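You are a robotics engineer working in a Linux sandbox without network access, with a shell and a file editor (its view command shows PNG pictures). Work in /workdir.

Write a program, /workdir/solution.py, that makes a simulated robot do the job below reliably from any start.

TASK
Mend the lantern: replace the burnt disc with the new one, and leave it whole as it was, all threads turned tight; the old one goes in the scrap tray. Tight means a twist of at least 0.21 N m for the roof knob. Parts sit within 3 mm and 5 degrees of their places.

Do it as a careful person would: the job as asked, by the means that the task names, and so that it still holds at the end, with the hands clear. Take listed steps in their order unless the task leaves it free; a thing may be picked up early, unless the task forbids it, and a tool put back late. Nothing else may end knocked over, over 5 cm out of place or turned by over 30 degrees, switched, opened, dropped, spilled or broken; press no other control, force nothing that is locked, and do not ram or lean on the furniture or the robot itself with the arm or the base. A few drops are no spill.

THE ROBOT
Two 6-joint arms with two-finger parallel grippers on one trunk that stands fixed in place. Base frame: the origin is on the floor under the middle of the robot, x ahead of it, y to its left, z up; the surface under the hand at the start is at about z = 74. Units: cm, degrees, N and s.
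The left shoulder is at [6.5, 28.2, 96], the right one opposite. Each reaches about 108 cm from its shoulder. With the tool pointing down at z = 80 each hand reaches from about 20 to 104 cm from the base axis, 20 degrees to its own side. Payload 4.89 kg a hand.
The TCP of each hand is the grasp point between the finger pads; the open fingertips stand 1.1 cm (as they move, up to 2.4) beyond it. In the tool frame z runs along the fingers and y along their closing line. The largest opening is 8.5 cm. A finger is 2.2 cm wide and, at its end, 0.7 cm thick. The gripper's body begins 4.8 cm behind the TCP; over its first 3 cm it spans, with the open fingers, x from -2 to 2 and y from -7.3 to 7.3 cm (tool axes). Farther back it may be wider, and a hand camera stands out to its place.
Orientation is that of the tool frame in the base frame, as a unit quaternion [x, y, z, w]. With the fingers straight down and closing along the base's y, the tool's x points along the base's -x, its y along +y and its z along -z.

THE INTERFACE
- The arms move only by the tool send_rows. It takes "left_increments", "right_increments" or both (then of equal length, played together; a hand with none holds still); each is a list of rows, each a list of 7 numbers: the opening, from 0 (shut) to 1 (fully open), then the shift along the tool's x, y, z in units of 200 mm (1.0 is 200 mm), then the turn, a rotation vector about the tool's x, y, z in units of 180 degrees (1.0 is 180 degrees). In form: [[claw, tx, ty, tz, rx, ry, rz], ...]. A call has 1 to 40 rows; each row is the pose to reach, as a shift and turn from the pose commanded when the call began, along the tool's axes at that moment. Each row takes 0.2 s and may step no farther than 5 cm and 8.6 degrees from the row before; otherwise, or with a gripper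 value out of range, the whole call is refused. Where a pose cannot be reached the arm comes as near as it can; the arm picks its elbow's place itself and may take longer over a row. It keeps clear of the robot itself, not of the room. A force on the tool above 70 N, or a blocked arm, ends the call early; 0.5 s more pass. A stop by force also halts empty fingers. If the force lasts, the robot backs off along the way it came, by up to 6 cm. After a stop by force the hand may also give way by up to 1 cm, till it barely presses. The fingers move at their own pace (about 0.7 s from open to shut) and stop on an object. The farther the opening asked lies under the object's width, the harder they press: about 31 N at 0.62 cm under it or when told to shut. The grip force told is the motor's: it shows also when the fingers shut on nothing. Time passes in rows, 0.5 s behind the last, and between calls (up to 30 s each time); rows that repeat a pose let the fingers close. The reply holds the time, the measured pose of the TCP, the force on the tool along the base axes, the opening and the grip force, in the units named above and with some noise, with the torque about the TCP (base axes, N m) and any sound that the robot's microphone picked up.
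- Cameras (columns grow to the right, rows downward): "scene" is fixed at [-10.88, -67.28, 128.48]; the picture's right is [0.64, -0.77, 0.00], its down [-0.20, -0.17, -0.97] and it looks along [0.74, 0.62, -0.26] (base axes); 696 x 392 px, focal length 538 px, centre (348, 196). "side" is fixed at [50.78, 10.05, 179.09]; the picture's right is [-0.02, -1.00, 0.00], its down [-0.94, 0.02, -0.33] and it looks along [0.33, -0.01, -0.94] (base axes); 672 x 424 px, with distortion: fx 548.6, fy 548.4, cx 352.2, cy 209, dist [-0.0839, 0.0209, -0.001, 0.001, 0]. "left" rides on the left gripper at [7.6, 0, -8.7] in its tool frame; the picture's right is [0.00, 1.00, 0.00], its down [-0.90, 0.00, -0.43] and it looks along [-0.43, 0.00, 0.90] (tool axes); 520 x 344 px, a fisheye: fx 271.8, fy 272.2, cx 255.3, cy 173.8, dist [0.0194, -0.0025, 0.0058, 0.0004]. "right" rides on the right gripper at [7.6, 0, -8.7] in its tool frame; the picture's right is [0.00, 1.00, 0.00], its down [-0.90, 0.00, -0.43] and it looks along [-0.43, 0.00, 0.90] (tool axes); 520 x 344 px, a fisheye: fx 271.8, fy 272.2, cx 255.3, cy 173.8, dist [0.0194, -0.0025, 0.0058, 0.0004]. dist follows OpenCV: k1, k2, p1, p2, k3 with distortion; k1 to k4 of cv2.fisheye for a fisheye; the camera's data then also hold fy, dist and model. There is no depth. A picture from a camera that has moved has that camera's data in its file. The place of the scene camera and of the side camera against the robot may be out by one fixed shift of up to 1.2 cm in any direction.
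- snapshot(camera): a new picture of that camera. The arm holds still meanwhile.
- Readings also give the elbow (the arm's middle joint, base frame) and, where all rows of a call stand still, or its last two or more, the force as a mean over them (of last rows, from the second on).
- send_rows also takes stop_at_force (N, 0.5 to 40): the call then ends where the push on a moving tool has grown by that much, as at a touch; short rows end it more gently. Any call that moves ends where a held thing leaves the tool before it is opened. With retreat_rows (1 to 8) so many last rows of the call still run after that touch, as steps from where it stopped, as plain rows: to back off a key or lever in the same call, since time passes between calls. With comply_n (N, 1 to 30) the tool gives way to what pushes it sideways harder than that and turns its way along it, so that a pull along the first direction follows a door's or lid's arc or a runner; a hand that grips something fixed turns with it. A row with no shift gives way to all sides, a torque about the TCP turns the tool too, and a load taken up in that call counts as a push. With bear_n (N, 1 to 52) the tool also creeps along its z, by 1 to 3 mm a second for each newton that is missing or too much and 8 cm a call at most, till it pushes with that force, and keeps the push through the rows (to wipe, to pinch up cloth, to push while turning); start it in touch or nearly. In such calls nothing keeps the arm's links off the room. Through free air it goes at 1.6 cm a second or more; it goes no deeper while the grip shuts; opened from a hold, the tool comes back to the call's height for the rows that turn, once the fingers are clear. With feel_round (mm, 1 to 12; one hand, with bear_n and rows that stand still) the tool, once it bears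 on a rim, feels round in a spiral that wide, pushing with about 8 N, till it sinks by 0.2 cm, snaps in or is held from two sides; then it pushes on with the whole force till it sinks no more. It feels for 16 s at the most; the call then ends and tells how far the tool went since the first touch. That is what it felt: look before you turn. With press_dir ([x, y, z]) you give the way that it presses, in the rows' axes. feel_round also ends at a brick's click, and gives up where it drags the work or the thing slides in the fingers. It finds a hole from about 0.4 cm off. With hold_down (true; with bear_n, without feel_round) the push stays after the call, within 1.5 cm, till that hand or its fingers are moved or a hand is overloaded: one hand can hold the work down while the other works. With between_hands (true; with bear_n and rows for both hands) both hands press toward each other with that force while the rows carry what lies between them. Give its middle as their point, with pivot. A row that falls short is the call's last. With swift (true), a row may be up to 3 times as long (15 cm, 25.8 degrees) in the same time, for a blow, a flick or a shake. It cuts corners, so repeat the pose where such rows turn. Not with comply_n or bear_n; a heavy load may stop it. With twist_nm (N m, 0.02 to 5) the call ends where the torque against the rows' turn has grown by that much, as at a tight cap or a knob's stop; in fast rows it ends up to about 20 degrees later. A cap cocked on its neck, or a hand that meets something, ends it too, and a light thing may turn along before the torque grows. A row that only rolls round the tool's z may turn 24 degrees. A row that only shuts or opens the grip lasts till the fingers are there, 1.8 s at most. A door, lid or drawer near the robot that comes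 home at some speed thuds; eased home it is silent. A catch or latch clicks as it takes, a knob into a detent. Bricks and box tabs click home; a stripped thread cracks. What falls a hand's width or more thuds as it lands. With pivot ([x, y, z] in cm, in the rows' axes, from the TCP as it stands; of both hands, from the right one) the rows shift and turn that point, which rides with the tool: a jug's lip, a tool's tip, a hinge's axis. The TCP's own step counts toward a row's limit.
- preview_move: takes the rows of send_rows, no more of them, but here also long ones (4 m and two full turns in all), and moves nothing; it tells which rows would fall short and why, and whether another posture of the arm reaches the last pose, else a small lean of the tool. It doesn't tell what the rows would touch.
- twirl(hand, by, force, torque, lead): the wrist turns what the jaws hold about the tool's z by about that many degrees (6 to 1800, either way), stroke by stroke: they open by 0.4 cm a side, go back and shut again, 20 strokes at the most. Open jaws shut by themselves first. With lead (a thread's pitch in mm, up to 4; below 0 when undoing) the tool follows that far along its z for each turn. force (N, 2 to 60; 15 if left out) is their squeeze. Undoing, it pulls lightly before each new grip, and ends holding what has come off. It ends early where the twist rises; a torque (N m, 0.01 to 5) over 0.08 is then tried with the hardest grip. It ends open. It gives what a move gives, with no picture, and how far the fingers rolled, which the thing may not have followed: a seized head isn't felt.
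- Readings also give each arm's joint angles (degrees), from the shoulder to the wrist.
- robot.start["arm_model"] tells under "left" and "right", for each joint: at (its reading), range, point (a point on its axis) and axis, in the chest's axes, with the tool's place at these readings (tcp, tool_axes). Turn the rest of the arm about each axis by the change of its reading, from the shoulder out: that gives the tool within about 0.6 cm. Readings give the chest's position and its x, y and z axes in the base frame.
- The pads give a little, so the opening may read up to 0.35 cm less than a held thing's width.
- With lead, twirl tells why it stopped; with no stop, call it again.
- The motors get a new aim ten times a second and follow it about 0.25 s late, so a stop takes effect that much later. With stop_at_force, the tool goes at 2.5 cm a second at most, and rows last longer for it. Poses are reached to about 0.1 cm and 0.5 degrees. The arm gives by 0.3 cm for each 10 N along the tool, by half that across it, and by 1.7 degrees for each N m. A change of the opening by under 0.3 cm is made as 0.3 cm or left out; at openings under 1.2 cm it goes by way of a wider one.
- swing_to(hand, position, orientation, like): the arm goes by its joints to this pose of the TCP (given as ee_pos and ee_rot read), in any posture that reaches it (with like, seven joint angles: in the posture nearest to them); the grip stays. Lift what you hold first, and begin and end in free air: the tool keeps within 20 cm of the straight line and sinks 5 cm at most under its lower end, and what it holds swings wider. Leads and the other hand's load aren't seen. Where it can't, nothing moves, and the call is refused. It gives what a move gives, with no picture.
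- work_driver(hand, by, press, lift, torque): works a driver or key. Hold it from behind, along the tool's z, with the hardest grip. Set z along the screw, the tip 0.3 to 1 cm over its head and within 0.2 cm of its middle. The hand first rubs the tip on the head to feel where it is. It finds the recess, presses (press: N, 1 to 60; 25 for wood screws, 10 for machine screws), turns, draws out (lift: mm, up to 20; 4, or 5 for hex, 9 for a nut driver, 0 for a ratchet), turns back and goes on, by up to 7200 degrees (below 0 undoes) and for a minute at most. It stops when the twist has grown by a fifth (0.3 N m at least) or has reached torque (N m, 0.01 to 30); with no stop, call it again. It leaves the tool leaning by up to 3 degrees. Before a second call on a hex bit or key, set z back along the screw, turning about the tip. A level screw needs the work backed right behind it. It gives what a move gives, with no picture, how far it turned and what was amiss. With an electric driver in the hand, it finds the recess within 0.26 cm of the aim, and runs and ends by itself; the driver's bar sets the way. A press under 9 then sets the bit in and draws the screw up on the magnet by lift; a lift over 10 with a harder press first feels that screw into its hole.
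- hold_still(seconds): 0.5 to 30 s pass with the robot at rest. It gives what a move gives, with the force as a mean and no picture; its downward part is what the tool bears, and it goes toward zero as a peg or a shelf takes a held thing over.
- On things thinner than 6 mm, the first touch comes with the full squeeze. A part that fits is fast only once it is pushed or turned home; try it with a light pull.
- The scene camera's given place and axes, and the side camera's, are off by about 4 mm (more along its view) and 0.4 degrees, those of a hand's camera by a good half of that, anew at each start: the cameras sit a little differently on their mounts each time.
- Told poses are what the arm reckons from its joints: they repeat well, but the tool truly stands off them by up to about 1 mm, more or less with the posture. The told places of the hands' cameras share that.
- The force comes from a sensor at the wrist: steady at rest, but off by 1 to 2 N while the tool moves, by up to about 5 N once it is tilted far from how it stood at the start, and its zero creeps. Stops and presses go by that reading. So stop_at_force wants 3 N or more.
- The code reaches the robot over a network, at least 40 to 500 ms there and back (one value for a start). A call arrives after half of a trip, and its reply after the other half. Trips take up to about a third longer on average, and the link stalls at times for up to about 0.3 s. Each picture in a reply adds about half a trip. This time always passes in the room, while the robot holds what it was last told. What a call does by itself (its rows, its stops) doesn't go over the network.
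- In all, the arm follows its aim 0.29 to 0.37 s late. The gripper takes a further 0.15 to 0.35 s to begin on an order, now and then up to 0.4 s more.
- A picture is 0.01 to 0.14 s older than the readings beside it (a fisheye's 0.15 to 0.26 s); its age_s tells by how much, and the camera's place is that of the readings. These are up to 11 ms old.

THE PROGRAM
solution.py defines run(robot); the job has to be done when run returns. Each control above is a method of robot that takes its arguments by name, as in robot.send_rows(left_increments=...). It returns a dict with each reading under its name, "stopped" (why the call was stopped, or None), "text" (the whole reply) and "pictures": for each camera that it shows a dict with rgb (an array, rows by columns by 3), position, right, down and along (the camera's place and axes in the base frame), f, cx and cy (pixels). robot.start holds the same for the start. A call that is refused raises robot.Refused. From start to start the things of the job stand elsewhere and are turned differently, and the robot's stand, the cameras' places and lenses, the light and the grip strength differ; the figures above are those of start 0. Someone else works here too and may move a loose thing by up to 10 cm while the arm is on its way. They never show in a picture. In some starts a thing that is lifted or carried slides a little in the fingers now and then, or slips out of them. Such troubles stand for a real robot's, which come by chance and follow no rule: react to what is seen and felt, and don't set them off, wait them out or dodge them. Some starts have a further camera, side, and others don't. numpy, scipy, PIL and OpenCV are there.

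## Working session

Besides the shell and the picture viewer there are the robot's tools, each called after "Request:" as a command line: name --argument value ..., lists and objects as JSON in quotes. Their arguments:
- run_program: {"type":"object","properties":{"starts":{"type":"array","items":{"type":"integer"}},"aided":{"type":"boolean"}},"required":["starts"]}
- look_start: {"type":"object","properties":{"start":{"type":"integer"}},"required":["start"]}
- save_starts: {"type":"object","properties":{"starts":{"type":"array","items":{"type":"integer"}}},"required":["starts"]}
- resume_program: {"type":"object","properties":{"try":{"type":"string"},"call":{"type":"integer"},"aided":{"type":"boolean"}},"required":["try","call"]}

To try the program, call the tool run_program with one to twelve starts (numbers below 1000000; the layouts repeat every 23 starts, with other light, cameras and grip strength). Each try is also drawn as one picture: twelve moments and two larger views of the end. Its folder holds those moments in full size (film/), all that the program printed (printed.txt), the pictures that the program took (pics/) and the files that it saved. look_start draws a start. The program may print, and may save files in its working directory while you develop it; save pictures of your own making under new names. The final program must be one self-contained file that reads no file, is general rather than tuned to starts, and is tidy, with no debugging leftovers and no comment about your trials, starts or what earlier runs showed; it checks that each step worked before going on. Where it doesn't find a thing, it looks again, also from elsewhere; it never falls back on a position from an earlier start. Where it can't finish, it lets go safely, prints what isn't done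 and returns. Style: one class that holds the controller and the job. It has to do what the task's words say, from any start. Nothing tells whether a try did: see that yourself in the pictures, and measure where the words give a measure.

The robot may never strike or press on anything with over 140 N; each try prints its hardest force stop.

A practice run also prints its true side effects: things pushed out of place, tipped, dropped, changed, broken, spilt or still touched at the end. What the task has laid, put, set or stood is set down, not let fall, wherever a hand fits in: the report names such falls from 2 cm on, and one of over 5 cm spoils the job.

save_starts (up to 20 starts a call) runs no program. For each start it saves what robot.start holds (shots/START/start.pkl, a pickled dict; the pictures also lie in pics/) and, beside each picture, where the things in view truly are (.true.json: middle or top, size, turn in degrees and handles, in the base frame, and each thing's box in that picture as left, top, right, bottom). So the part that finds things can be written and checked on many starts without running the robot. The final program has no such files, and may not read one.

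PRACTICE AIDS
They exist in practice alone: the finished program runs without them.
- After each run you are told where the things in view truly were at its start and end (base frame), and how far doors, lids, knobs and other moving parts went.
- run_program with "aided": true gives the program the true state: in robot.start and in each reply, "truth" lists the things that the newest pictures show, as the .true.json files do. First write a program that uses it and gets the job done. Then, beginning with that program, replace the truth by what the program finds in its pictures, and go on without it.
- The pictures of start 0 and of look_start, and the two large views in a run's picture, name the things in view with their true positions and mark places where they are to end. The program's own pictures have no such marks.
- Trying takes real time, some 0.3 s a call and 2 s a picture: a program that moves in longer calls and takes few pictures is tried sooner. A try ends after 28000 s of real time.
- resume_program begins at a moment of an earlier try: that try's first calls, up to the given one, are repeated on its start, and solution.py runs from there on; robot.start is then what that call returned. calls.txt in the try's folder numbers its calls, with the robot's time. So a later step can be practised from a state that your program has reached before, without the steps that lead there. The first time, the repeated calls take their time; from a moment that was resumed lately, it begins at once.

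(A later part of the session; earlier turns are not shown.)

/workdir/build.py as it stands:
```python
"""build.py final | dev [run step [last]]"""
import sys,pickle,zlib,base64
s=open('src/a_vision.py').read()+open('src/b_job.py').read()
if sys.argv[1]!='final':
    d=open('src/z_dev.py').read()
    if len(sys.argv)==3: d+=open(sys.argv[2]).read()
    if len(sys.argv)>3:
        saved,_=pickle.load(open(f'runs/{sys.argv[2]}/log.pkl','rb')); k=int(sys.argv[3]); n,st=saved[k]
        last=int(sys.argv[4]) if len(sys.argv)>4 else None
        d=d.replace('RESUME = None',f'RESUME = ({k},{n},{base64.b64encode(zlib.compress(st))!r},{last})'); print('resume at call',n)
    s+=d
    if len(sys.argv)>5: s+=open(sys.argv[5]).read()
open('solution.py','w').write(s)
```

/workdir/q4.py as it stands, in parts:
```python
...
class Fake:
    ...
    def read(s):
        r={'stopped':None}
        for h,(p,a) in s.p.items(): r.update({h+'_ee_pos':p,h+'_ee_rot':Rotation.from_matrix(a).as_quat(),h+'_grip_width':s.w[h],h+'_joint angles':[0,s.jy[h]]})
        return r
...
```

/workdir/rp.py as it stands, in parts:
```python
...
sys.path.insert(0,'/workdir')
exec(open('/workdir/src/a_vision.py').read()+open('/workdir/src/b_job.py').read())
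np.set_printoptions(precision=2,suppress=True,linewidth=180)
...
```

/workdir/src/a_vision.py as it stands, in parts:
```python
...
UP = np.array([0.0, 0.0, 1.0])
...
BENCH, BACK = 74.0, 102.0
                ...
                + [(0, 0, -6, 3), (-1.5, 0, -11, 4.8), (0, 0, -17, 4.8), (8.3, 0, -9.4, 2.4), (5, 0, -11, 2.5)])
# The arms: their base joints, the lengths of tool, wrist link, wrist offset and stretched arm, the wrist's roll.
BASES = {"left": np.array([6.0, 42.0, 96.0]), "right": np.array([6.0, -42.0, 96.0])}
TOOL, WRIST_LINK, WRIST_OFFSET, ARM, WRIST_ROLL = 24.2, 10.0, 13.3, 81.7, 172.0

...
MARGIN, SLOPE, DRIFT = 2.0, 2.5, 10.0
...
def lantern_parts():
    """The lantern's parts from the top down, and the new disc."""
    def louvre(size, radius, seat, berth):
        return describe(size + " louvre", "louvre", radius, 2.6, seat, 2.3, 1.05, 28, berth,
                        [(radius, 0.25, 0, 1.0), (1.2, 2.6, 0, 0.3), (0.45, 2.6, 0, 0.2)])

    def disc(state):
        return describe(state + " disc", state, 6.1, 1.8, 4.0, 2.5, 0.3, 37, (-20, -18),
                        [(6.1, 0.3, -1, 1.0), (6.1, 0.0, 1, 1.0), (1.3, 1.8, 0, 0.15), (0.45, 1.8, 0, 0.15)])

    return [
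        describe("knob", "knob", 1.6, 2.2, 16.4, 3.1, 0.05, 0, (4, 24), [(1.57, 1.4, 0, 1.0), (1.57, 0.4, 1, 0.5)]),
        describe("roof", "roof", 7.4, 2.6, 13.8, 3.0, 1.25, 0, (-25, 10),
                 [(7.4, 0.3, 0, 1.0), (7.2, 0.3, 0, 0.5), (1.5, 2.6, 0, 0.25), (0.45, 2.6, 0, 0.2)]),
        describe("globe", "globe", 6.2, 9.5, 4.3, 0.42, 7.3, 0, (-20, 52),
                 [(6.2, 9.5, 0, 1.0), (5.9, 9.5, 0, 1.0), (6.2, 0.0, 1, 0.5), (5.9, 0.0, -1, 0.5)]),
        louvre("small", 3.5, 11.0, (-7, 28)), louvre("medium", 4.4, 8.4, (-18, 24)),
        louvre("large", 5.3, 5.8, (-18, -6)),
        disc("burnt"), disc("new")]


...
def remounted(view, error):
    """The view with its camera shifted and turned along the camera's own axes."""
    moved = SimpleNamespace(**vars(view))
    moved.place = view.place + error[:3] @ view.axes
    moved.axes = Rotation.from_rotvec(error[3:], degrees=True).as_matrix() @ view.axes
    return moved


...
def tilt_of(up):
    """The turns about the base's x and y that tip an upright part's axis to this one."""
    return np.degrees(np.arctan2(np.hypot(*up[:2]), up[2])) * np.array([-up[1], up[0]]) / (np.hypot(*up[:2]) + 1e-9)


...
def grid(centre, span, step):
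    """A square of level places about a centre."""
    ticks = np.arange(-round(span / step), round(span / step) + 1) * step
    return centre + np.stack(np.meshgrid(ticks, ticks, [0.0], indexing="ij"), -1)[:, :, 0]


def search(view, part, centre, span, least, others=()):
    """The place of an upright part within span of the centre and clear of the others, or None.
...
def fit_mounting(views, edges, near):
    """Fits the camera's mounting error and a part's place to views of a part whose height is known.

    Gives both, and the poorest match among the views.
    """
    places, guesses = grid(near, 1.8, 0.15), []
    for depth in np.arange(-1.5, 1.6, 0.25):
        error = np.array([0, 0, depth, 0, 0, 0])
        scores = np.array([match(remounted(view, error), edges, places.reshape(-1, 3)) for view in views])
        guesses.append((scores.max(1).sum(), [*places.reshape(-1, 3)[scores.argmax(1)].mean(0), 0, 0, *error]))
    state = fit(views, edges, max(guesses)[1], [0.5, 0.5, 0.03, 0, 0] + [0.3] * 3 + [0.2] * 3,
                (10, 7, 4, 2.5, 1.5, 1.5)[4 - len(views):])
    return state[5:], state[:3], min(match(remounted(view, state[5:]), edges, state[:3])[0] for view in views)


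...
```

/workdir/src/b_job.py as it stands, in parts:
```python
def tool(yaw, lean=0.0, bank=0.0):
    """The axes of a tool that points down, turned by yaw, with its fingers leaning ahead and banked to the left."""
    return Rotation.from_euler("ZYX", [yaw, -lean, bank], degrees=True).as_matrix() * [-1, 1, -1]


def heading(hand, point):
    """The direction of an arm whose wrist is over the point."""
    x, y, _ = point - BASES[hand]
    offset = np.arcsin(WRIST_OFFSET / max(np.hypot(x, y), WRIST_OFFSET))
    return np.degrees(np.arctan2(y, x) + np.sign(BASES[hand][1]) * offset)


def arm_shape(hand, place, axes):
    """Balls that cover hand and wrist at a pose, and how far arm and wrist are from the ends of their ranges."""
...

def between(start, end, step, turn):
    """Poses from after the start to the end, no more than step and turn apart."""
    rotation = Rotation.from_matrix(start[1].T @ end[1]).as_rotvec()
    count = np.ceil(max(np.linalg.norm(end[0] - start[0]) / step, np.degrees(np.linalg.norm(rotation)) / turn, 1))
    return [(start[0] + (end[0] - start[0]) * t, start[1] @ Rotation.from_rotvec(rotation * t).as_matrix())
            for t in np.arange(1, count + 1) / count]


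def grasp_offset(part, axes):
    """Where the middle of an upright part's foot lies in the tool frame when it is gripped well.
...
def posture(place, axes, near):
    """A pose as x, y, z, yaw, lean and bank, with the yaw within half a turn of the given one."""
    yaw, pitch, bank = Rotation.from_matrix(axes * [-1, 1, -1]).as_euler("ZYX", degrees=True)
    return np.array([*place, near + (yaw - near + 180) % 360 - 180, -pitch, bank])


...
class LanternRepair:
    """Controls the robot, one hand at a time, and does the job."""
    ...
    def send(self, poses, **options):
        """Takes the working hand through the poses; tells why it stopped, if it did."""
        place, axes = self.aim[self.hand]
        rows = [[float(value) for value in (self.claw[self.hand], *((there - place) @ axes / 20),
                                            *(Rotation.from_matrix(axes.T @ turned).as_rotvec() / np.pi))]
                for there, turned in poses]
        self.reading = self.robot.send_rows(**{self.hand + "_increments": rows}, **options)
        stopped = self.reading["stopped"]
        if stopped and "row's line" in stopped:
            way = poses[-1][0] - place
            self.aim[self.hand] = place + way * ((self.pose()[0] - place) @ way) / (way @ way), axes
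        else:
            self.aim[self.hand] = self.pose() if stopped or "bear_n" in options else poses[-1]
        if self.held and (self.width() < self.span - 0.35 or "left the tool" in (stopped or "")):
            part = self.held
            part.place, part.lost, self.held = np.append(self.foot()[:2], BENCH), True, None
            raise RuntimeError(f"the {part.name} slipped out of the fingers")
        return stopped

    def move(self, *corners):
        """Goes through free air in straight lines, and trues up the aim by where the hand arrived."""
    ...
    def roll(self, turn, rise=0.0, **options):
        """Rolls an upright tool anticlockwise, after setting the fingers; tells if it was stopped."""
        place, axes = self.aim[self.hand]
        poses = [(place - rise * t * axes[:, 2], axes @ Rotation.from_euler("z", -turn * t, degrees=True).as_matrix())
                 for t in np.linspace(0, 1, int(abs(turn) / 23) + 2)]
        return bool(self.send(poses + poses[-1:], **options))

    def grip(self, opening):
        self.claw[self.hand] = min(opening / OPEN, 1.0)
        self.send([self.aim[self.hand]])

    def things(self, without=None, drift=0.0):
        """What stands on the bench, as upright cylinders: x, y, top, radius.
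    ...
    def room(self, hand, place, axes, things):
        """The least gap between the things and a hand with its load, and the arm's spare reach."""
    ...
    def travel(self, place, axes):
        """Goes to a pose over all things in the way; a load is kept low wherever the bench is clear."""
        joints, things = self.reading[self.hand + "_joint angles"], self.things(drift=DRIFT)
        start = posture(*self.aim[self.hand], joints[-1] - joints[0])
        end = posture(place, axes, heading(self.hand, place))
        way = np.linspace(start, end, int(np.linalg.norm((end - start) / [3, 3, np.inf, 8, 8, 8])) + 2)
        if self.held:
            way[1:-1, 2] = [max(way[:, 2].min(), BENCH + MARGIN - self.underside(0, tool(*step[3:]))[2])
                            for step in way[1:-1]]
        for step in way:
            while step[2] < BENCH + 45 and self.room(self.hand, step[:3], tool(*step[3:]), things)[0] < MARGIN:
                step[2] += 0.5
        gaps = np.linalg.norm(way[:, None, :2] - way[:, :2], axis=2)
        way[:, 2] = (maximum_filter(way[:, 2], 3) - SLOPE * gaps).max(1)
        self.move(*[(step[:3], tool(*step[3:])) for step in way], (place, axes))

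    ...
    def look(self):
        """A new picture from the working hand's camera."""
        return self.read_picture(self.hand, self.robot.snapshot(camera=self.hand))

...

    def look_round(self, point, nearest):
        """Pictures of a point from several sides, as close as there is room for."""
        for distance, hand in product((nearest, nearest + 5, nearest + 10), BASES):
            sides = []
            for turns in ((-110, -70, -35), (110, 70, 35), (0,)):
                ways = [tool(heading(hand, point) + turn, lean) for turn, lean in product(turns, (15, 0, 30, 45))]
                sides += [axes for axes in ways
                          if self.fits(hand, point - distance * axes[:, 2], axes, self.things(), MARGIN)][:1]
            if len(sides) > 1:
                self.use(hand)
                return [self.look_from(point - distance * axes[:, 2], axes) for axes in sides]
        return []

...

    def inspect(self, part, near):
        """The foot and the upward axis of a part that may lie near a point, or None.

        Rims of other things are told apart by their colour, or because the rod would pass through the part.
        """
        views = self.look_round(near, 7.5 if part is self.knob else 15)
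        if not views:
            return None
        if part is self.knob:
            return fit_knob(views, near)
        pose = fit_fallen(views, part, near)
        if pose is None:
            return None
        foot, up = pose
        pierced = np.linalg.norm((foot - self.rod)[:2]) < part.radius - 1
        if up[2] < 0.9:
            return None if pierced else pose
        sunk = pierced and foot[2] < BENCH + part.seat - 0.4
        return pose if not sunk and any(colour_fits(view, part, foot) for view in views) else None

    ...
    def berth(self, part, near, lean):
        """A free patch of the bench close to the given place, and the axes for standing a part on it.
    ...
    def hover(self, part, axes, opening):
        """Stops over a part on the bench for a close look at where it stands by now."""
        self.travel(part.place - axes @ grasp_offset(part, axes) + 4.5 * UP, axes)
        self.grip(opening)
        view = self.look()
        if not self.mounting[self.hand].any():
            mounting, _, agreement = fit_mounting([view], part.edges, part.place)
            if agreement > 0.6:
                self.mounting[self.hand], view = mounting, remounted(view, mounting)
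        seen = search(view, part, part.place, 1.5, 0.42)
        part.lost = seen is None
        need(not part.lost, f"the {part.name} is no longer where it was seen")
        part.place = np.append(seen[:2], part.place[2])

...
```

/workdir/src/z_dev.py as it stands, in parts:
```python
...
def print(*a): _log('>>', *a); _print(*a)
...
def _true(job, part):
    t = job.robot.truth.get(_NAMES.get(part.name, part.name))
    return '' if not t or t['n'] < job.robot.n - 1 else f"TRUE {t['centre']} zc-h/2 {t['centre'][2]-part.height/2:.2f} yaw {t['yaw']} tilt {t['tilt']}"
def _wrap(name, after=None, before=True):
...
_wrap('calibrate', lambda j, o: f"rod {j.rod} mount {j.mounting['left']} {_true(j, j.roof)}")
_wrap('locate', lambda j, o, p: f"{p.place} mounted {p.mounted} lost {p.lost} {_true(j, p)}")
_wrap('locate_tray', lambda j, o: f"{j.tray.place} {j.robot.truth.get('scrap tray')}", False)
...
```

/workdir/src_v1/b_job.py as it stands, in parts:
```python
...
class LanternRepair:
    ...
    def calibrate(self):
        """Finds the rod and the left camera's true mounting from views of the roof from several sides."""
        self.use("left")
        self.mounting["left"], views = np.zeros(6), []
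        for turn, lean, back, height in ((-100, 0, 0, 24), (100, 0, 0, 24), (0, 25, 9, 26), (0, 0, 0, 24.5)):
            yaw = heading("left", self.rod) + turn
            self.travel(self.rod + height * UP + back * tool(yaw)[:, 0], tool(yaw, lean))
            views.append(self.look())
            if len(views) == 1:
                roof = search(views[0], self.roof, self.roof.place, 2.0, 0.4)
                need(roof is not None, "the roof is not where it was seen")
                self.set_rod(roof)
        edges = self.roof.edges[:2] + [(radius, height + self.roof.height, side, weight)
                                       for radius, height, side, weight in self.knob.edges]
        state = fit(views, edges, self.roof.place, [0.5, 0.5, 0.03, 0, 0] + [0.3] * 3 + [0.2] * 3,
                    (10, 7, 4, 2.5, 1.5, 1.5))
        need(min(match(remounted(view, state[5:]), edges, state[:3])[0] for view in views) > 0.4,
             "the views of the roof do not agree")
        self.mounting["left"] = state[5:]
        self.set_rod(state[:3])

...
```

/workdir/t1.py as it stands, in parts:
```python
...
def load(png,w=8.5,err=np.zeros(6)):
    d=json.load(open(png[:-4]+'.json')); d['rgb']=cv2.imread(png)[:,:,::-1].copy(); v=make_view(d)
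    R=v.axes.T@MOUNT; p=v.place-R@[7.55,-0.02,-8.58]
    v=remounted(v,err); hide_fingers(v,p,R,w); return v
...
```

```bash
cd /workdir && cp -r src src_v3 && python3 - <<'E'
import re
a=open('src/a_vision.py').read(); b=open('src/b_job.py').read()
def sub(s,old,new):
    assert s.count(old)==1,(s.count(old),old); return s.replace(old,new)
a=sub(a,'TOOL, WRIST_LINK, WRIST_OFFSET, ARM, WRIST_ROLL = 24.2, 10.0, 13.3, 81.7, 172.0','TOOL, WRIST_LINK, WRIST_OFFSET, ARM, WRIST_ROLL = 24.2, 10.0, 13.3, 81.7, 168.0')
a=sub(a,'''# The arms: their base joints, the lengths of tool, wrist link, wrist offset and stretched arm, the wrist's roll.
BASES = {"left": np.array([6.0, 42.0, 96.0]), "right": np.array([6.0, -42.0, 96.0])}
''','''# The arms: their sides and base joints, the lengths of tool, wrist link, wrist offset and arm, the wrist's roll.
SIDES = {"left": 1, "right": -1}
BASES = {hand: np.array([6.0, 42.0 * side, 96.0]) for hand, side in SIDES.items()}
''')
a=sub(a,'''                (10, 7, 4, 2.5, 1.5, 1.5)[4 - len(views):])''','''                (10, 7, 4, 2.5, 1.5, 1.5))''')
a=sub(a,'''    return np.degrees(np.arctan2(np.hypot(*up[:2]), up[2])) * np.array([-up[1], up[0]]) / (np.hypot(*up[:2]) + 1e-9)
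''','''    way = np.arctan2(up[1], up[0])
    return np.degrees(np.arctan2(np.hypot(*up[:2]), up[2])) * np.array([-np.sin(way), np.cos(way)])
''')
b=b.replace('np.sign(BASES[hand][1])','SIDES[hand]')
b=sub(b,'''def between(start, end, step, turn):''','''def within_reach(hand, step):
    """The pose for x, y, z, yaw, lean and bank, drawn back as far as the arm would fall short of it."""
    place, axes = step[:3], tool(*step[3:])
    x, y, z = arm_shape(hand, place, axes)[0][-1, :3] - BASES[hand]
    return place - max(1 - np.sqrt((ARM - 0.7) ** 2 - z * z) / np.hypot(x, y), 0) * np.array([x, y, 0]), axes


def between(start, end, step, turn):''')
b=sub(b,'''        stopped = self.reading["stopped"]
        if stopped and "row's line" in stopped:''','''        stopped = self.reading["stopped"]
        if not stopped and "out of reach" in self.reading["text"]:
            stopped = "the arm does not reach that far"
        if stopped and "row's line" in stopped:''')
b=sub(b,'''        joints, things = self.reading[self.hand + "_joint angles"], self.things(drift=DRIFT)
        start = posture(*self.aim[self.hand], joints[-1] - joints[0])
        end = posture(place, axes, heading(self.hand, place))
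''','''        hand, joints, things = self.hand, self.reading[self.hand + "_joint angles"], self.things(drift=DRIFT)
        start = posture(*self.aim[hand], SIDES[hand] * (joints[-1] - joints[0]))
        end = posture(place, axes, heading(hand, place - TOOL * axes[:, 2]))
''')
b=sub(b,'''self.room(self.hand, step[:3], tool(*step[3:]), things)[0] < MARGIN:''','''self.room(hand, *within_reach(hand, step), things)[0] < MARGIN:''')
b=sub(b,'''        self.move(*[(step[:3], tool(*step[3:])) for step in way], (place, axes))''','''        self.move(*[within_reach(hand, step) for step in way], (place, axes))''')
b=sub(b,'''    def look_round(self, point, nearest):
        """Pictures of a point from several sides, as close as there is room for."""
        for distance, hand in product((nearest, nearest + 5, nearest + 10), BASES):''','''    def look_round(self, point, nearest, hands):
        """Pictures of a point from several sides, by one of the hands and as close as there is room for."""
        for distance, hand in product((nearest, nearest + 5, nearest + 10), hands):''')
b=sub(b,'''7.5 if part is self.knob else 15)''','''7.5 if part is self.knob else 15, BASES)''')
b=sub(b,'''        self.travel(part.place - axes @ grasp_offset(part, axes) + 4.5 * UP, axes)
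        self.grip(opening)
        view = self.look()
        if not self.mounting[self.hand].any():
            mounting, _, agreement = fit_mounting([view], part.edges, part.place)
            if agreement > 0.6:
                self.mounting[self.hand], view = mounting, remounted(view, mounting)
        seen = search(view, part, part.place, 1.5, 0.42)
''','''        if not self.mounting[self.hand].any():
            self.calibrate_on(part)
        self.travel(part.place - axes @ grasp_offset(part, axes) + 4.5 * UP, axes)
        self.grip(opening)
        seen = search(self.look(), part, part.place, 1.5, 0.42)
''')
b=sub(b,'''    def inspect(self, part, near):''','''    def calibrate_on(self, part):
        """Finds the true mounting of the working hand's camera from views of a part on the bench, if they agree."""
        views = self.look_round(part.place, 10, [self.hand])
        if views:
            mounting, place, agreement = fit_mounting(views, part.edges, part.place)
            if agreement > 0.5:
                self.mounting[self.hand], part.place = mounting, np.append(place[:2], part.place[2])

    def inspect(self, part, near):''')
open('src/a_vision.py','w').write(a); open('src/b_job.py','w').write(b)
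z=open('src/z_dev.py').read()
z=sub(z,"_wrap('locate', ","_wrap('calibrate_on', lambda j, o, p: f\"{p.place} mount {j.mounting[j.hand]} {_true(j, p)}\")\n_wrap('locate', ")
open('src/z_dev.py','w').write(z)
E
cat > b1.py <<'E'
from rp import *
import sys
B=eval(sys.argv[1]) if len(sys.argv)>1 else {}
seen=set()
for d in sorted(glob.glob('runs/01[678]_*')):
    s=int(d.split('start')[1])%23
    if s in seen: continue
    try: st=pickle.load(open(d+'/log.pkl','rb'))[0][2][1]
    except Exception: continue
    seen.add(s)
    j=LanternRepair.__new__(LanternRepair); vars(j).update(pickle.loads(st)); j.cells=grid(np.array([75.0, 20.0, BENCH]), 70, 1.0); j.hand='left'
    out=[f'{s:2d} yL{j.rod[1]:.0f} new({(j.new.place-j.rod)[0]:.0f},{(j.new.place-j.rod)[1]:.0f})']
    for p,q in zip(j.parts[:-1],lantern_parts()):
        b=np.array([*B.get(p.name.split()[0],q.berth[:2]),0.])
        spot,ax=j.berth(p,j.rod+b,p.lean); p.place,p.mounted=spot,False; r=spot-j.rod
        out.append(f'{p.name[:3]}({r[0]:3.0f},{r[1]:3.0f};{np.degrees(np.arctan2(r[1],r[0]))%360:3.0f})')
    print(' '.join(out))
E
python3 b1.py; echo; python3 b1.py "dict(knob=(-21,31),roof=(5,26),globe=(-17,55),small=(-15,15),medium=(-19,2),large=(-18,-10),burnt=(-20,-20))"
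```

```text
14 yL20 new(-13,-12) kno(  4, 24; 81) roo(-19, 12;148) glo(-14, 46;107) sma( -6, 22;105) med( 15, 29; 63) lar(-26,-23;221) bur(-17,-37;245)
 0 yL25 new(-3,-18) kno(  4, 24; 81) roo(-20, 12;149) glo(-19, 52;110) sma( -7, 28;104) med(-18, -5;196) lar(-24,-19;218) bur(-17,-34;243)
 1 yL20 new(-22,-2) kno(  4, 24; 81) roo(-19, 16;140) glo(-10, 42;103) sma( 13, 29; 66) med(-12,-14;229) lar(-25,-21;220) bur(-18,-36;243)
 4 yL15 new(6,-20) kno(  4, 24; 81) roo(-18, 10;151) glo(-14, 50;106) sma( -7, 26;105) med(-24, 26;133) lar(-18, -8;204) bur(-17,-34;243)
 6 yL25 new(12,-18) kno(  4, 24; 81) roo(-20, 11;151) glo(-20, 52;111) sma( -7, 28;104) med(-26, 27;134) lar(-18, -7;201) bur(-17,-31;241)
 7 yL20 new(-10,-20) kno(  4, 24; 81) roo(-19, 12;148) glo(-13, 44;106) sma( 13, 29; 66) med(-18, -5;196) lar( 10,-18;299) bur(-22,-32;235)
 8 yL15 new(-19,-12) kno(  4, 24; 81) roo(-18, 10;151) glo(-14, 50;106) sma( -7, 26;105) med(-24, 26;133) lar(-17,-39;246) bur(-19,-56;251)
 9 yL30 new(-1,-20) kno(  4, 24; 81) roo(-21, 10;155) glo(-20, 52;111) sma( -7, 28;104) med(-26, 27;134) lar(-18, -8;204) bur(-16,-32;243)
10 yL20 new(-7,-16) kno(  4, 24; 81) roo(-19, 11;150) glo(-19, 58;108) sma( -7, 28;104) med(-20, 28;126) lar(-21, -7;198) bur(-20,-27;233)
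13 yL25 new(3,-19) kno(  4, 24; 81) roo(-20, 12;149) glo(-19, 52;110) sma( -7, 28;104) med(-18, -5;195) lar(-16,-20;231) bur(-25,-34;234)
15 yL20 new(3,-19) kno(  4, 24; 81) roo(-19, 13;146) glo(-13, 45;106) sma( 13, 29; 66) med(-18, -4;192) lar(-17,-19;228) bur(-26,-33;232)
16 yL20 new(-20,-12) kno(  4, 24; 80) roo(-19, 11;150) glo(-15, 46;108) sma( -7, 22;107) med( 15, 29; 63) lar(-16,-33;244) bur(-20,-49;248)
 2 yL20 new(-18,-7) kno(  4, 24; 81) roo(-24, 14;150) glo(-20, 52;111) sma( -7, 28;104) med(-20, 32;122) lar(-16,-31;243) bur( 12,-17;305)
 3 yL20 new(-13,-14) kno(  4, 24; 81) roo(-25, 10;158) glo(-20, 52;111) sma( -7, 28;104) med(-20, 27;127) lar( 10,-18;299) bur(-28,-23;219)
 5 yL15 new(5,-16) kno(  4, 24; 81) roo(-25, 10;158) glo(-20, 52;111) sma( -7, 28;104) med(-20, 27;127) lar(-17, -6;199) bur(-21,-22;226)
11 yL10 new(-21,-8) kno(  4, 24; 81) roo(-25, 11;156) glo(-20, 52;111) sma( -7, 28;104) med(-20, 28;126) lar( -9,-19;244) bur(-21,-31;236)
12 yL20 new(-13,-19) kno(  4, 24; 81) roo(-25, 10;158) glo(-20, 52;111) sma( -7, 28;104) med(-20, 27;127) lar(-26, -8;197) bur( 12,-17;305)
17 yL10 new(-16,-19) kno(  4, 24; 80) roo(-25, 10;158) glo(-20, 52;111) sma( -7, 28;104) med(-20, 27;126) lar(-29, -8;195) bur(-26,-33;232)
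18 yL20 new(-10,-21) kno(  4, 24; 81) roo(-25, 10;158) glo(-20, 52;111) sma( -7, 28;104) med(-20, 27;127) lar(-20, -7;199) bur(-22,-33;236)
19 yL20 new(0,-20) kno(  4, 24; 81) roo(-25, 10;158) glo(-20, 52;111) sma( -7, 28;104) med(-20, 27;127) lar(-17, -6;200) bur(-21,-22;226)

14 yL20 new(-13,-12) kno(-21, 31;124) roo(  5, 26; 79) glo(-18, 54;108) sma(-15, 15;135) med(-20,  3;171) lar(-26,-23;221) bur(-17,-37;245)
 0 yL25 new(-3,-18) kno(-21, 31;124) roo(  5, 26; 79) glo(-18, 55;108) sma(-15, 15;135) med(-19,  2;174) lar(-19,-13;214) bur(-17,-41;247)
 1 yL20 new(-22,-2) kno(-21, 31;124) roo(  5, 26; 79) glo(-19, 55;109) sma(-15, 15;135) med(-12,-14;229) lar(-25,-21;220) bur(-18,-36;243)
 4 yL15 new(6,-20) kno(-21, 31;124) roo(  3, 28; 84) glo(-17, 54;107) sma(-15, 15;135) med(-19,  2;174) lar(-18,-13;216) bur(-22,-29;233)
 6 yL25 new(12,-18) kno(-21, 31;124) roo(  5, 26; 79) glo(-18, 56;108) sma(-15, 15;135) med(-19,  2;174) lar(-18,-13;216) bur(-17,-47;250)
 7 yL20 new(-10,-20) kno(-21, 31;124) roo(  5, 26; 79) glo(-19, 55;109) sma(-15, 15;135) med(-19,  2;174) lar( 10,-18;299) bur(-26,-25;224)
 8 yL15 new(-19,-12) kno(-21, 31;124) roo(  3, 28; 84) glo(-17, 54;107) sma(-15, 15;135) med(-15,-31;244) lar(-18,-46;249) bur( 14, 43; 72)
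 9 yL30 new(-1,-20) kno(-21, 31;124) roo(  5, 26; 79) glo(-17, 55;107) sma(-15, 15;135) med(-19,  2;174) lar(-18,-13;216) bur(-16,-44;250)
10 yL20 new(-7,-16) kno(-21, 31;124) roo(  5, 26; 79) glo(-19, 55;109) sma(-15, 15;135) med(-19,  2;174) lar(-23,-13;209) bur(-18,-29;238)
13 yL25 new(3,-19) kno(-21, 31;124) roo(  5, 26; 79) glo(-18, 55;108) sma(-15, 15;135) med(-19,  2;174) lar(-18,-13;216) bur(-22,-29;233)
15 yL20 new(3,-19) kno(-21, 31;124) roo(  5, 26; 79) glo(-19, 55;109) sma(-15, 15;135) med(-19,  2;174) lar(-18,-13;216) bur(-22,-29;233)
16 yL20 new(-20,-12) kno(-21, 31;124) roo(  5, 26; 79) glo(-19, 55;109) sma(-15, 15;135) med(-14,-27;243) lar( 10,-18;299) bur(-18,-42;247)
 2 yL20 new(-18,-7) kno(-21, 31;124) roo(  5, 26; 79) glo(-17, 55;107) sma(-15, 15;135) med(-27,  9;162) lar(-16,-31;243) bur( 12,-17;305)
 3 yL20 new(-13,-14) kno(-21, 31;124) roo(  5, 26; 79) glo(-17, 55;107) sma(-15, 15;135) med(-19,  2;174) lar( 10,-18;299) bur(-26,-26;225)
 5 yL15 new(5,-16) kno(-21, 31;124) roo(  4, 26; 81) glo(-17, 55;107) sma(-15, 15;135) med(-19,  2;174) lar(-18,-13;216) bur(-22,-29;233)
11 yL10 new(-21,-8) kno(-21, 31;124) roo(  3, 26; 84) glo(-17, 55;107) sma(-15, 15;135) med(-26,  7;165) lar( -9,-19;244) bur(-21,-31;236)
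12 yL20 new(-13,-19) kno(-21, 31;124) roo(  5, 26; 79) glo(-17, 55;107) sma(-15, 15;135) med(-19,  2;174) lar( 10,-18;299) bur(-28,-28;225)
17 yL10 new(-16,-19) kno(-21, 31;124) roo(  4, 25; 81) glo(-17, 55;107) sma(-15, 15;135) med(-19,  2;174) lar(-29,-29;225) bur(-17,-41;247)
18 yL20 new(-10,-21) kno(-21, 31;124) roo(  5, 26; 79) glo(-17, 55;107) sma(-15, 15;135) med(-19,  2;174) lar(-25,-14;209) bur(-22,-33;236)
19 yL20 new(0,-20) kno(-21, 31;124) roo(  5, 26; 79) glo(-17, 55;107) sma(-15, 15;135) med(-19,  2;174) lar(-18,-13;216) bur(-25,-28;228)
```

```bash
cd /workdir && python3 - <<'E'
a=open('src/a_vision.py').read()
def sub(s,old,new):
    assert s.count(old)==1,(s.count(old),old); return s.replace(old,new)
a=sub(a,'''0.05, 0, (4, 24), [(1.57, 1.4, 0, 1.0), (1.57, 0.4, 1, 0.5)]),''','''0.05, 0, (-21, 31),
                 [(1.57, 1.4, 0, 1.0), (1.57, 0.4, 1, 0.5)]),''')
a=sub(a,'(-25, 10)','(5, 26)'); a=sub(a,'(-20, 52)','(-17, 55)'); a=sub(a,'(-7, 28)','(-15, 15)'); a=sub(a,'(-18, 24)','(-19, 2)')
a=sub(a,'(-18, -6)','(-18, -10)'); a=sub(a,'(-20, -18)','(-20, -20)')
open('src/a_vision.py','w').write(a)
q=open('q4.py').read()
q=q.replace("r={'stopped':None}","r={'stopped':None,'text':''}").replace("[0,s.jy[h]]","[0,SIDES[h]*s.jy[h]]")
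open('q4.py','w').write(q)
E
python3 q4.py 2>&1 | cut -c1-130 | tail -45
```

```text
knob 90 [ -8. -10.] left min spare/body/load [ 3.95  2.03 -0.17] 110 0.2s
roof 180 [-6. 17.] left min spare/body/load [-0.07  1.98 -9.02] 153 0.3s
globe 20 [13. 13.] left min spare/body/load [ 1.23  7.68 -0.25] 96 0.1s
medium louvre 80 [18. -2.] left min spare/body/load [ 1.07  4.28 -0.06] 139 0.2s
burnt disc 25 [12. 14.] left min spare/body/load [ 3.95  1.14 -0.25] 97 0.1s
knob 153 [-19.   2.] left min spare/body/load [ 3.21  2.37 -0.09] 107 0.2s
roof 180 [-12.  14.] left min spare/body/load [-0.07  1.98 -9.02] 149 0.2s
burnt disc 180 [ 1. 19.] left min spare/body/load [ 3.06  2.08 -8.76] 151 0.3s
knob 153 [-6. 10.] left min spare/body/load [ 3.95  2.37 -0.1 ] 102 0.2s
roof 150 [ 2. 16.] left min spare/body/load [-0.07  1.98 -9.02] 136 0.2s
globe 20 [ 5. 15.] left min spare/body/load [ 3.95  7.68 -0.25] 93 0.1s
medium louvre 150 [15. -5.] left min spare/body/load [ 3.43  2.23 -5.5 ] 93 0.2s
globe 20 [17. -5.] left min spare/body/load [ 3.72  7.68 -0.25] 92 0.1s
burnt disc 80 [14. 12.] left min spare/body/load [ 3.95  2.08 -8.19] 127 0.2s
knob 90 [11. -2.] FAIL no hand gets at the fallen knob [-0.1  -0.99 -0.  ]
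roof 25 [16. -4.] left min spare/body/load [ 0.69  5.14 -0.07] 113 0.2s
large louvre 80 [-2. 17.] left min spare/body/load [ 3.95  2.14 -6.16] 110 0.3s
burnt disc 150 [18.  5.] left min spare/body/load [ 3.06  2.08 -7.96] 133 0.2s
knob 90 [17.  3.] FAIL no hand gets at the fallen knob [-1.   -0.06  0.  ]
globe 90 [18.  8.] left min spare/body/load [ 0.7   7.68 -0.25] 107 0.2s
medium louvre 80 [17. -3.] FAIL no hand gets at the fallen medium louvre [ 0.98 -0.05  0.17]
burnt disc 180 [12. 12.] left min spare/body/load [ 3.06  2.08 -8.29] 140 0.3s
burnt disc 180 [10. 14.] left min spare/body/load [ 3.06  2.08 -8.26] 142 0.3s
```

```bash
cd /workdir && python3 build.py dev x_drop.py && python3 -c "import ast;ast.parse(open('solution.py').read())" && awk 'length>120' src/a_vision.py src/b_job.py | wc -l
```

```text
0
```

Request:
run_program --starts '[73,74,75,76,77,78,79,80,81,82,83,84]' --aided true

```text
start 73: the program ran to its end; ended at 3844 s after 831 calls; force stops 0; side effects: none; picture: runs/019_start73/film.png
truly, at the start (base frame, cm): new disc middle [92.6, -5.1, 74.9], turned -170.0 degrees; large louvre middle [86.0, 15.0, 81.1], turned -90.0 degrees; medium louvre middle [86.0, 15.0, 83.7], turned -90.0 degrees; small louvre middle [86.0, 15.0, 86.3], turned -90.0 degrees; lantern globe middle [86.0, 15.0, 83.0], turned -90.0 degrees; lantern roof middle [86.0, 15.0, 89.1], turned -90.0 degrees; roof knob middle [86.0, 15.0, 91.5], turned -90.0 degrees; burnt disc middle [86.0, 15.0, 78.9], turned -90.0 degrees; scrap tray top [91.0, -23.5, 74.4], turned -90.0 degrees
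truly, at the end (base frame, cm): new disc middle [92.6, -5.1, 74.9], turned -170.0 degrees; large louvre middle [86.0, 15.0, 81.1], turned -90.0 degrees; medium louvre middle [86.0, 15.0, 83.7], turned -90.0 degrees; small louvre middle [86.0, 15.0, 86.3], turned -90.0 degrees; lantern globe middle [85.9, 14.7, 83.1], turned -90.0 degrees; lantern roof middle [91.9, 22.4, 81.2], turned -54.0 degrees; roof knob middle [65.1, 46.0, 75.1], turned 148.0 degrees; burnt disc middle [86.0, 15.0, 78.9], turned -90.0 degrees; scrap tray top [91.0, -23.5, 74.4], turned -90.0 degrees
(dropped roof)
no hand gets at the fallen roof
the roof was not found
no hand gets at the fallen roof
the roof was not found
the roof was not found
Not done: remove the roof, remove the globe, remove the small louvre, remove the medium louvre, remove the large louvre, remove the burnt disc, install the new disc, install the large louvre, install the medium louvre, install the small louvre, topple the globe, install the globe, topple the roof, install the roof, install the knob, scrap the burnt disc

start 74: the program ran to its end; ended at 1224 s after 403 calls; force stops 0; side effects: none; picture: runs/019_start74/film.png
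truly, at the start (base frame, cm): new disc middle [90.8, -1.2, 74.9], turned 136.0 degrees; large louvre middle [86.0, 15.0, 81.1], turned -90.0 degrees; medium louvre middle [86.0, 15.0, 83.7], turned -90.0 degrees; lantern globe middle [86.0, 15.0, 83.0], turned -90.0 degrees; lantern roof middle [86.0, 15.0, 89.1], turned -90.0 degrees; roof knob middle [86.0, 15.0, 91.5], turned -90.0 degrees; burnt disc middle [86.0, 15.0, 78.9], turned -90.0 degrees; scrap tray top [91.0, -23.5, 74.4], turned -90.0 degrees
truly, at the end (base frame, cm): new disc middle [86.1, 15.0, 78.9], turned 149.0 degrees; large louvre middle [86.0, 15.0, 81.1], turned -76.0 degrees; medium louvre middle [86.0, 15.0, 83.7], turned -11.0 degrees; small louvre middle [86.0, 15.0, 86.3], turned 12.0 degrees; lantern globe middle [86.0, 14.9, 83.0], turned -88.0 degrees; lantern roof middle [86.0, 15.0, 89.1], turned -77.0 degrees; roof knob middle [86.0, 15.0, 91.5], turned -94.0 degrees; burnt disc middle [91.0, -23.6, 75.3], turned -85.0 degrees; scrap tray top [91.0, -23.5, 74.4], turned -90.0 degrees
(dropped medium louvre)
(dropped small louvre)
The lantern is mended, and the burnt disc lies in the scrap tray.

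start 75: the program ran to its end; ended at 442 s after 180 calls; force stops 0; side effects: none; picture: runs/019_start75/film.png
truly, at the start (base frame, cm): new disc middle [97.7, 7.1, 74.9], turned -92.0 degrees; large louvre middle [86.0, 25.0, 81.1], turned -90.0 degrees; medium louvre middle [86.0, 25.0, 83.7], turned -90.0 degrees; lantern globe middle [86.0, 25.0, 83.0], turned -90.0 degrees; lantern roof middle [86.0, 25.0, 89.1], turned -90.0 degrees; roof knob middle [86.0, 25.0, 91.5], turned -90.0 degrees; burnt disc middle [86.0, 25.0, 78.9], turned -90.0 degrees; scrap tray top [91.0, -13.5, 74.4], turned -90.0 degrees
truly, at the end (base frame, cm): new disc middle [97.7, 7.1, 74.9], turned -92.0 degrees; large louvre middle [86.0, 25.0, 81.1], turned -90.0 degrees; medium louvre middle [86.0, 25.0, 83.7], turned -90.0 degrees; small louvre middle [86.0, 25.0, 86.3], turned -90.0 degrees; lantern globe middle [86.0, 25.0, 83.0], turned -90.0 degrees; lantern roof middle [86.0, 25.0, 89.1], turned -90.0 degrees; roof knob middle [110.5, 33.9, 75.1], turned 72.0 degrees; burnt disc middle [86.0, 25.0, 78.9], turned -90.0 degrees; scrap tray top [91.0, -13.5, 74.4], turned -90.0 degrees
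(dropped knob)
the knob was not found
the knob was not found
the knob was not found
the knob was not found
the knob was not found
Not done: remove the knob, remove the roof, remove the globe, remove the small louvre, remove the medium louvre, remove the large louvre, remove the burnt disc, install the new disc, install the large louvre, install the medium louvre, topple the small louvre, install the small louvre, topple the globe, install the globe, install the roof, install the knob, scrap the burnt disc

start 76: the program ran to its end; ended at 1291 s after 422 calls; force stops 0; side effects: none; picture: runs/019_start76/film.png
truly, at the start (base frame, cm): new disc middle [76.6, 0.3, 74.9], turned -86.0 degrees; large louvre middle [86.0, 20.0, 81.1], turned -90.0 degrees; medium louvre middle [86.0, 20.0, 83.7], turned -90.0 degrees; lantern globe middle [86.0, 20.0, 83.0], turned -90.0 degrees; lantern roof middle [86.0, 20.0, 89.1], turned -90.0 degrees; roof knob middle [86.0, 20.0, 91.5], turned -90.0 degrees; burnt disc middle [86.0, 20.0, 78.9], turned -90.0 degrees; scrap tray top [91.0, -18.5, 74.4], turned -90.0 degrees
truly, at the end (base frame, cm): new disc middle [86.0, 20.0, 78.9], turned -102.0 degrees; large louvre middle [86.1, 20.0, 81.1], turned -91.0 degrees; medium louvre middle [86.1, 20.0, 83.7], turned -88.0 degrees; small louvre middle [86.1, 20.0, 86.3], turned -89.0 degrees; lantern globe middle [86.1, 20.0, 83.0], turned 117.0 degrees; lantern roof middle [86.0, 20.0, 89.1], turned -88.0 degrees; roof knob middle [86.0, 20.0, 91.5], turned 102.0 degrees; burnt disc middle [91.2, -18.7, 75.3], turned -89.0 degrees; scrap tray top [91.0, -18.5, 74.4], turned -90.0 degrees
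(dropped knob)
(dropped roof)
(dropped large louvre)
The lantern is mended, and the burnt disc lies in the scrap tray.

start 77: the program ran to its end; ended at 2090 s after 487 calls; force stops 0; side effects: ln medium on the floor; picture: runs/019_start77/film.png
truly, at the start (base frame, cm): new disc middle [67.0, 2.7, 74.9], turned -151.0 degrees; large louvre middle [86.0, 15.0, 81.1], turned -90.0 degrees; medium louvre middle [86.0, 15.0, 83.7], turned -90.0 degrees; lantern globe middle [86.0, 15.0, 83.0], turned -90.0 degrees; lantern roof middle [86.0, 15.0, 89.1], turned -90.0 degrees; roof knob middle [86.0, 15.0, 91.5], turned -90.0 degrees; burnt disc middle [86.0, 15.0, 78.9], turned -90.0 degrees; scrap tray top [91.0, -23.5, 74.4], turned -90.0 degrees
truly, at the end (base frame, cm): new disc middle [67.0, 2.7, 74.9], turned -151.0 degrees; large louvre middle [86.0, 15.0, 81.1], turned -90.0 degrees; small louvre middle [71.0, 30.0, 75.3], turned -90.0 degrees; lantern globe middle [69.0, 70.0, 78.7], turned -89.0 degrees; lantern roof middle [90.0, 41.0, 75.3], turned -89.0 degrees; roof knob middle [64.8, 46.0, 75.1], turned 148.0 degrees; burnt disc middle [86.0, 15.0, 78.9], turned -90.0 degrees; scrap tray top [91.0, -23.5, 74.4], turned -90.0 degrees
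(dropped medium louvre)
the fingers did not get the medium louvre
the fingers did not get the medium louvre
the fingers did not get the medium louvre
the fingers did not get the medium louvre
the fingers did not get the medium louvre
Not done: remove the medium louvre, remove the large louvre, remove the burnt disc, install the new disc, install the large louvre, install the medium louvre, topple the small louvre, install the small louvre, topple the globe, install the globe, install the roof, install the knob, scrap the burnt disc

start 78: the program ran to its end; ended at 1859 s after 566 calls; force stops 0; side effects: none; picture: runs/019_start78/film.png
truly, at the start (base frame, cm): new disc middle [84.8, 10.2, 74.9], turned -108.0 degrees; large louvre middle [86.0, 30.0, 81.1], turned -90.0 degrees; medium louvre middle [86.0, 30.0, 83.7], turned -90.0 degrees; lantern globe middle [86.0, 30.0, 83.0], turned -90.0 degrees; lantern roof middle [86.0, 30.0, 89.1], turned -90.0 degrees; roof knob middle [86.0, 30.0, 91.5], turned -90.0 degrees; burnt disc middle [86.0, 30.0, 78.9], turned -90.0 degrees; scrap tray top [91.0, -8.5, 74.4], turned -90.0 degrees
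truly, at the end (base frame, cm): new disc middle [86.0, 30.0, 78.9], turned -93.0 degrees; large louvre middle [86.0, 30.0, 81.1], turned 48.0 degrees; medium louvre middle [86.0, 29.9, 83.7], turned -91.0 degrees; lantern globe middle [86.1, 30.1, 83.0], turned -127.0 degrees; lantern roof middle [86.1, 30.0, 89.1], turned -22.0 degrees; roof knob middle [86.0, 30.0, 91.5], turned -65.0 degrees; burnt disc middle [91.2, -8.4, 75.3], turned -99.0 degrees; scrap tray top [91.0, -8.5, 74.4], turned -90.0 degrees
(dropped roof)
(dropped medium louvre)
(dropped burnt disc)
(dropped large louvre)
the globe slipped out of the fingers
(dropped globe)
the roof slipped out of the fingers
the knob slipped out of the fingers
The lantern is mended, and the burnt disc lies in the scrap tray.

start 79: the program ran to its end; ended at 2301 s after 629 calls; force stops 0; side effects: ln knob was dropped, not set down; ln hat was dropped, not set down; ln globe was dropped, not set down; picture: runs/019_start79/film.png
truly, at the start (base frame, cm): new disc middle [79.6, 4.3, 74.9], turned -13.0 degrees; large louvre middle [86.0, 20.0, 81.1], turned -90.0 degrees; medium louvre middle [86.0, 20.0, 83.7], turned -90.0 degrees; lantern globe middle [86.0, 20.0, 83.0], turned -90.0 degrees; lantern roof middle [86.0, 20.0, 89.1], turned -90.0 degrees; roof knob middle [86.0, 20.0, 91.5], turned -90.0 degrees; burnt disc middle [86.0, 20.0, 78.9], turned -90.0 degrees; scrap tray top [91.0, -18.5, 74.4], turned -90.0 degrees
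truly, at the end (base frame, cm): new disc middle [86.0, 20.0, 78.9], turned -14.0 degrees; large louvre middle [86.0, 20.0, 81.1], turned -84.0 degrees; medium louvre middle [86.0, 20.0, 83.7], turned -118.0 degrees; small louvre middle [65.1, 32.1, 75.7], turned 96.0 degrees; lantern globe middle [64.9, 75.0, 78.7], turned -105.0 degrees; lantern roof middle [92.2, 45.3, 75.3], turned -81.0 degrees; roof knob middle [77.7, 32.3, 75.1], turned 148.0 degrees; burnt disc middle [66.1, -7.1, 74.9], turned -90.0 degrees; scrap tray top [91.0, -18.5, 74.4], turned -90.0 degrees
(dropped knob)
(dropped roof)
(dropped roof)
(dropped globe)
(dropped globe)
(dropped small louvre)
the small louvre slipped out of the fingers
a move was stopped: stopped in row 5 (left hand): the held thing left the tool; the commanded pose is now the measured one
(dropped medium louvre)
(dropped medium louvre)
the fingers did not get the small louvre
a move was stopped: stopped in row 4 (left hand): the held thing left the tool; the commanded pose is now the measured one
(dropped small louvre)
the fingers did not get the small louvre
the fingers did not get the small louvre
the fingers did not get the small louvre
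the fingers did not get the small louvre
Not done: install the small louvre, topple the globe, install the globe, install the roof, install the knob, scrap the burnt disc

start 80: the program ran to its end; ended at 2770 s after 681 calls; force stops 0; side effects: ln small on the floor; picture: runs/019_start80/film.png
truly, at the start (base frame, cm): new disc middle [64.6, 2.2, 74.9], turned 174.0 degrees; large louvre middle [86.0, 10.0, 81.1], turned -90.0 degrees; medium louvre middle [86.0, 10.0, 83.7], turned -90.0 degrees; lantern globe middle [86.0, 10.0, 83.0], turned -90.0 degrees; lantern roof middle [86.0, 10.0, 89.1], turned -90.0 degrees; roof knob middle [86.0, 10.0, 91.5], turned -90.0 degrees; burnt disc middle [86.0, 10.0, 78.9], turned -90.0 degrees; scrap tray top [91.0, -28.5, 74.4], turned -90.0 degrees
truly, at the end (base frame, cm): new disc middle [64.6, 2.2, 74.9], turned 174.0 degrees; large louvre middle [86.0, 10.0, 81.1], turned -90.0 degrees; medium louvre middle [86.0, 9.9, 83.7], turned -103.0 degrees; small louvre middle [23.3, 25.8, 1.3], turned 139.0 degrees; lantern globe middle [69.0, 65.0, 78.7], turned -91.0 degrees; lantern roof middle [88.1, 27.6, 75.5], turned -86.0 degrees; roof knob middle [64.9, 41.1, 75.1], turned -68.0 degrees; burnt disc middle [86.0, 10.0, 78.9], turned -90.0 degrees; scrap tray top [91.0, -28.5, 74.4], turned -90.0 degrees
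(dropped knob)
the knob slipped out of the fingers
(dropped roof)
(dropped small louvre)
the small louvre was not found
no hand gets at the fallen small louvre
the fingers did not get the small louvre
no hand gets at the fallen small louvre
no hand gets at the fallen small louvre
Not done: remove the small louvre, remove the medium louvre, remove the large louvre, remove the burnt disc, install the new disc, install the large louvre, install the medium louvre, topple the small louvre, install the small louvre, install the globe, install the roof, topple the knob, install the knob, scrap the burnt disc

start 81: the program ran to its end; ended at 1612 s after 510 calls; force stops 0; side effects: none; picture: runs/019_start81/film.png
truly, at the start (base frame, cm): new disc middle [73.1, 1.8, 74.9], turned 71.0 degrees; large louvre middle [86.0, 20.0, 81.1], turned -90.0 degrees; medium louvre middle [86.0, 20.0, 83.7], turned -90.0 degrees; lantern globe middle [86.0, 20.0, 83.0], turned -90.0 degrees; lantern roof middle [86.0, 20.0, 89.1], turned -90.0 degrees; roof knob middle [86.0, 20.0, 91.5], turned -90.0 degrees; burnt disc middle [86.0, 20.0, 78.9], turned -90.0 degrees; scrap tray top [91.0, -18.5, 74.4], turned -90.0 degrees
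truly, at the end (base frame, cm): new disc middle [86.1, 20.0, 78.9], turned 96.0 degrees; large louvre middle [86.1, 20.0, 81.1], turned -90.0 degrees; medium louvre middle [86.0, 19.9, 83.7], turned -119.0 degrees; small louvre middle [86.0, 20.0, 86.3], turned 106.0 degrees; lantern globe middle [86.1, 20.0, 83.0], turned -85.0 degrees; lantern roof middle [86.0, 20.0, 89.1], turned -89.0 degrees; roof knob middle [86.0, 20.0, 91.5], turned -74.0 degrees; burnt disc middle [91.1, -18.7, 75.3], turned -89.0 degrees; scrap tray top [91.0, -18.5, 74.4], turned -90.0 degrees
(dropped globe)
(dropped new disc)
(dropped small louvre)
(dropped globe)
(dropped roof)
The lantern is mended, and the burnt disc lies in the scrap tray.

start 82: the program ran to its end; ended at 1427 s after 466 calls; force stops 0; side effects: none; picture: runs/019_start82/film.png
truly, at the start (base frame, cm): new disc middle [89.0, 6.1, 74.9], turned -144.0 degrees; large louvre middle [86.0, 25.0, 81.1], turned -90.0 degrees; medium louvre middle [86.0, 25.0, 83.7], turned -90.0 degrees; lantern globe middle [86.0, 25.0, 83.0], turned -90.0 degrees; lantern roof middle [86.0, 25.0, 89.1], turned -90.0 degrees; roof knob middle [86.0, 25.0, 91.5], turned -90.0 degrees; burnt disc middle [86.0, 25.0, 78.9], turned -90.0 degrees; scrap tray top [91.0, -13.5, 74.4], turned -90.0 degrees
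truly, at the end (base frame, cm): new disc middle [86.1, 25.0, 78.9], turned -159.0 degrees; large louvre middle [86.1, 25.0, 81.1], turned -87.0 degrees; medium louvre middle [86.1, 25.0, 83.7], turned -90.0 degrees; small louvre middle [86.1, 25.0, 86.3], turned -85.0 degrees; lantern globe middle [85.8, 24.9, 83.0], turned -68.0 degrees; lantern roof middle [86.1, 25.0, 89.1], turned -90.0 degrees; roof knob middle [86.0, 25.0, 91.5], turned 107.0 degrees; burnt disc middle [91.3, -13.6, 75.3], turned -52.0 degrees; scrap tray top [91.0, -13.5, 74.4], turned -90.0 degrees
(dropped burnt disc)
(dropped burnt disc)
(dropped small louvre)
(dropped globe)
The lantern is mended, and the burnt disc lies in the scrap tray.

start 83: the program ran to its end; ended at 249 s after 99 calls; force stops 0; side effects: none; picture: runs/019_start83/film.png
truly, at the start (base frame, cm): new disc middle [72.7, 8.2, 74.9], turned 146.0 degrees; large louvre middle [86.0, 20.0, 81.1], turned -90.0 degrees; medium louvre middle [86.0, 20.0, 83.7], turned -90.0 degrees; lantern globe middle [86.0, 20.0, 83.0], turned -90.0 degrees; lantern roof middle [86.0, 20.0, 89.1], turned -90.0 degrees; roof knob middle [86.0, 20.0, 91.5], turned -90.0 degrees; burnt disc middle [86.0, 20.0, 78.9], turned -90.0 degrees; scrap tray top [91.0, -18.5, 74.4], turned -90.0 degrees
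truly, at the end (base frame, cm): new disc middle [72.7, 8.2, 74.9], turned 146.0 degrees; large louvre middle [86.0, 20.0, 81.1], turned -90.0 degrees; medium louvre middle [86.0, 20.0, 83.7], turned -90.0 degrees; small louvre middle [86.0, 20.0, 86.3], turned -90.0 degrees; lantern globe middle [86.0, 20.0, 83.0], turned -90.0 degrees; lantern roof middle [86.0, 20.0, 89.1], turned -90.0 degrees; roof knob middle [84.3, 31.2, 75.3], turned 143.0 degrees; burnt disc middle [86.0, 20.0, 78.9], turned -90.0 degrees; scrap tray top [91.0, -18.5, 74.4], turned -90.0 degrees
(dropped knob)
no hand gets at the fallen knob
no hand gets at the fallen knob
no hand gets at the fallen knob
no hand gets at the fallen knob
no hand gets at the fallen knob
Not done: remove the knob, remove the roof, remove the globe, remove the small louvre, remove the medium louvre, remove the large louvre, remove the burnt disc, install the new disc, install the large louvre, install the medium louvre, topple the small louvre, install the small louvre, install the globe, install the roof, topple the knob, install the knob, scrap the burnt disc

start 84: the program ran to its end; ended at 3105 s after 726 calls; force stops 0; side effects: none; picture: runs/019_start84/film.png
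truly, at the start (base frame, cm): new disc middle [88.9, 1.3, 74.9], turned -132.0 degrees; large louvre middle [86.0, 20.0, 81.1], turned -90.0 degrees; medium louvre middle [86.0, 20.0, 83.7], turned -90.0 degrees; lantern globe middle [86.0, 20.0, 83.0], turned -90.0 degrees; lantern roof middle [86.0, 20.0, 89.1], turned -90.0 degrees; roof knob middle [86.0, 20.0, 91.5], turned -90.0 degrees; burnt disc middle [86.0, 20.0, 78.9], turned -90.0 degrees; scrap tray top [91.0, -18.5, 74.4], turned -90.0 degrees
truly, at the end (base frame, cm): new disc middle [88.9, 1.3, 74.9], turned -132.0 degrees; large louvre middle [84.1, 16.2, 83.7], turned -39.0 degrees; medium louvre middle [66.2, 10.8, 75.3], turned -70.0 degrees; small louvre middle [71.0, 35.1, 75.3], turned -90.0 degrees; lantern globe middle [69.0, 75.1, 78.7], turned -89.0 degrees; lantern roof middle [91.0, 46.0, 75.3], turned -90.0 degrees; roof knob middle [64.9, 51.0, 75.1], turned -21.0 degrees; burnt disc middle [86.0, 20.0, 78.9], turned -90.0 degrees; scrap tray top [91.0, -18.5, 74.4], turned -90.0 degrees
(dropped knob)
(dropped medium louvre)
(dropped medium louvre)
(dropped large louvre)
the fingers did not get the large louvre
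the fingers did not get the large louvre
the large louvre was not found
the fingers did not get the large louvre
the fingers did not get the large louvre
Not done: remove the large louvre, remove the burnt disc, install the new disc, topple the large louvre, install the large louvre, install the medium louvre, install the small louvre, topple the globe, install the globe, install the roof, install the knob, scrap the burnt disc
```

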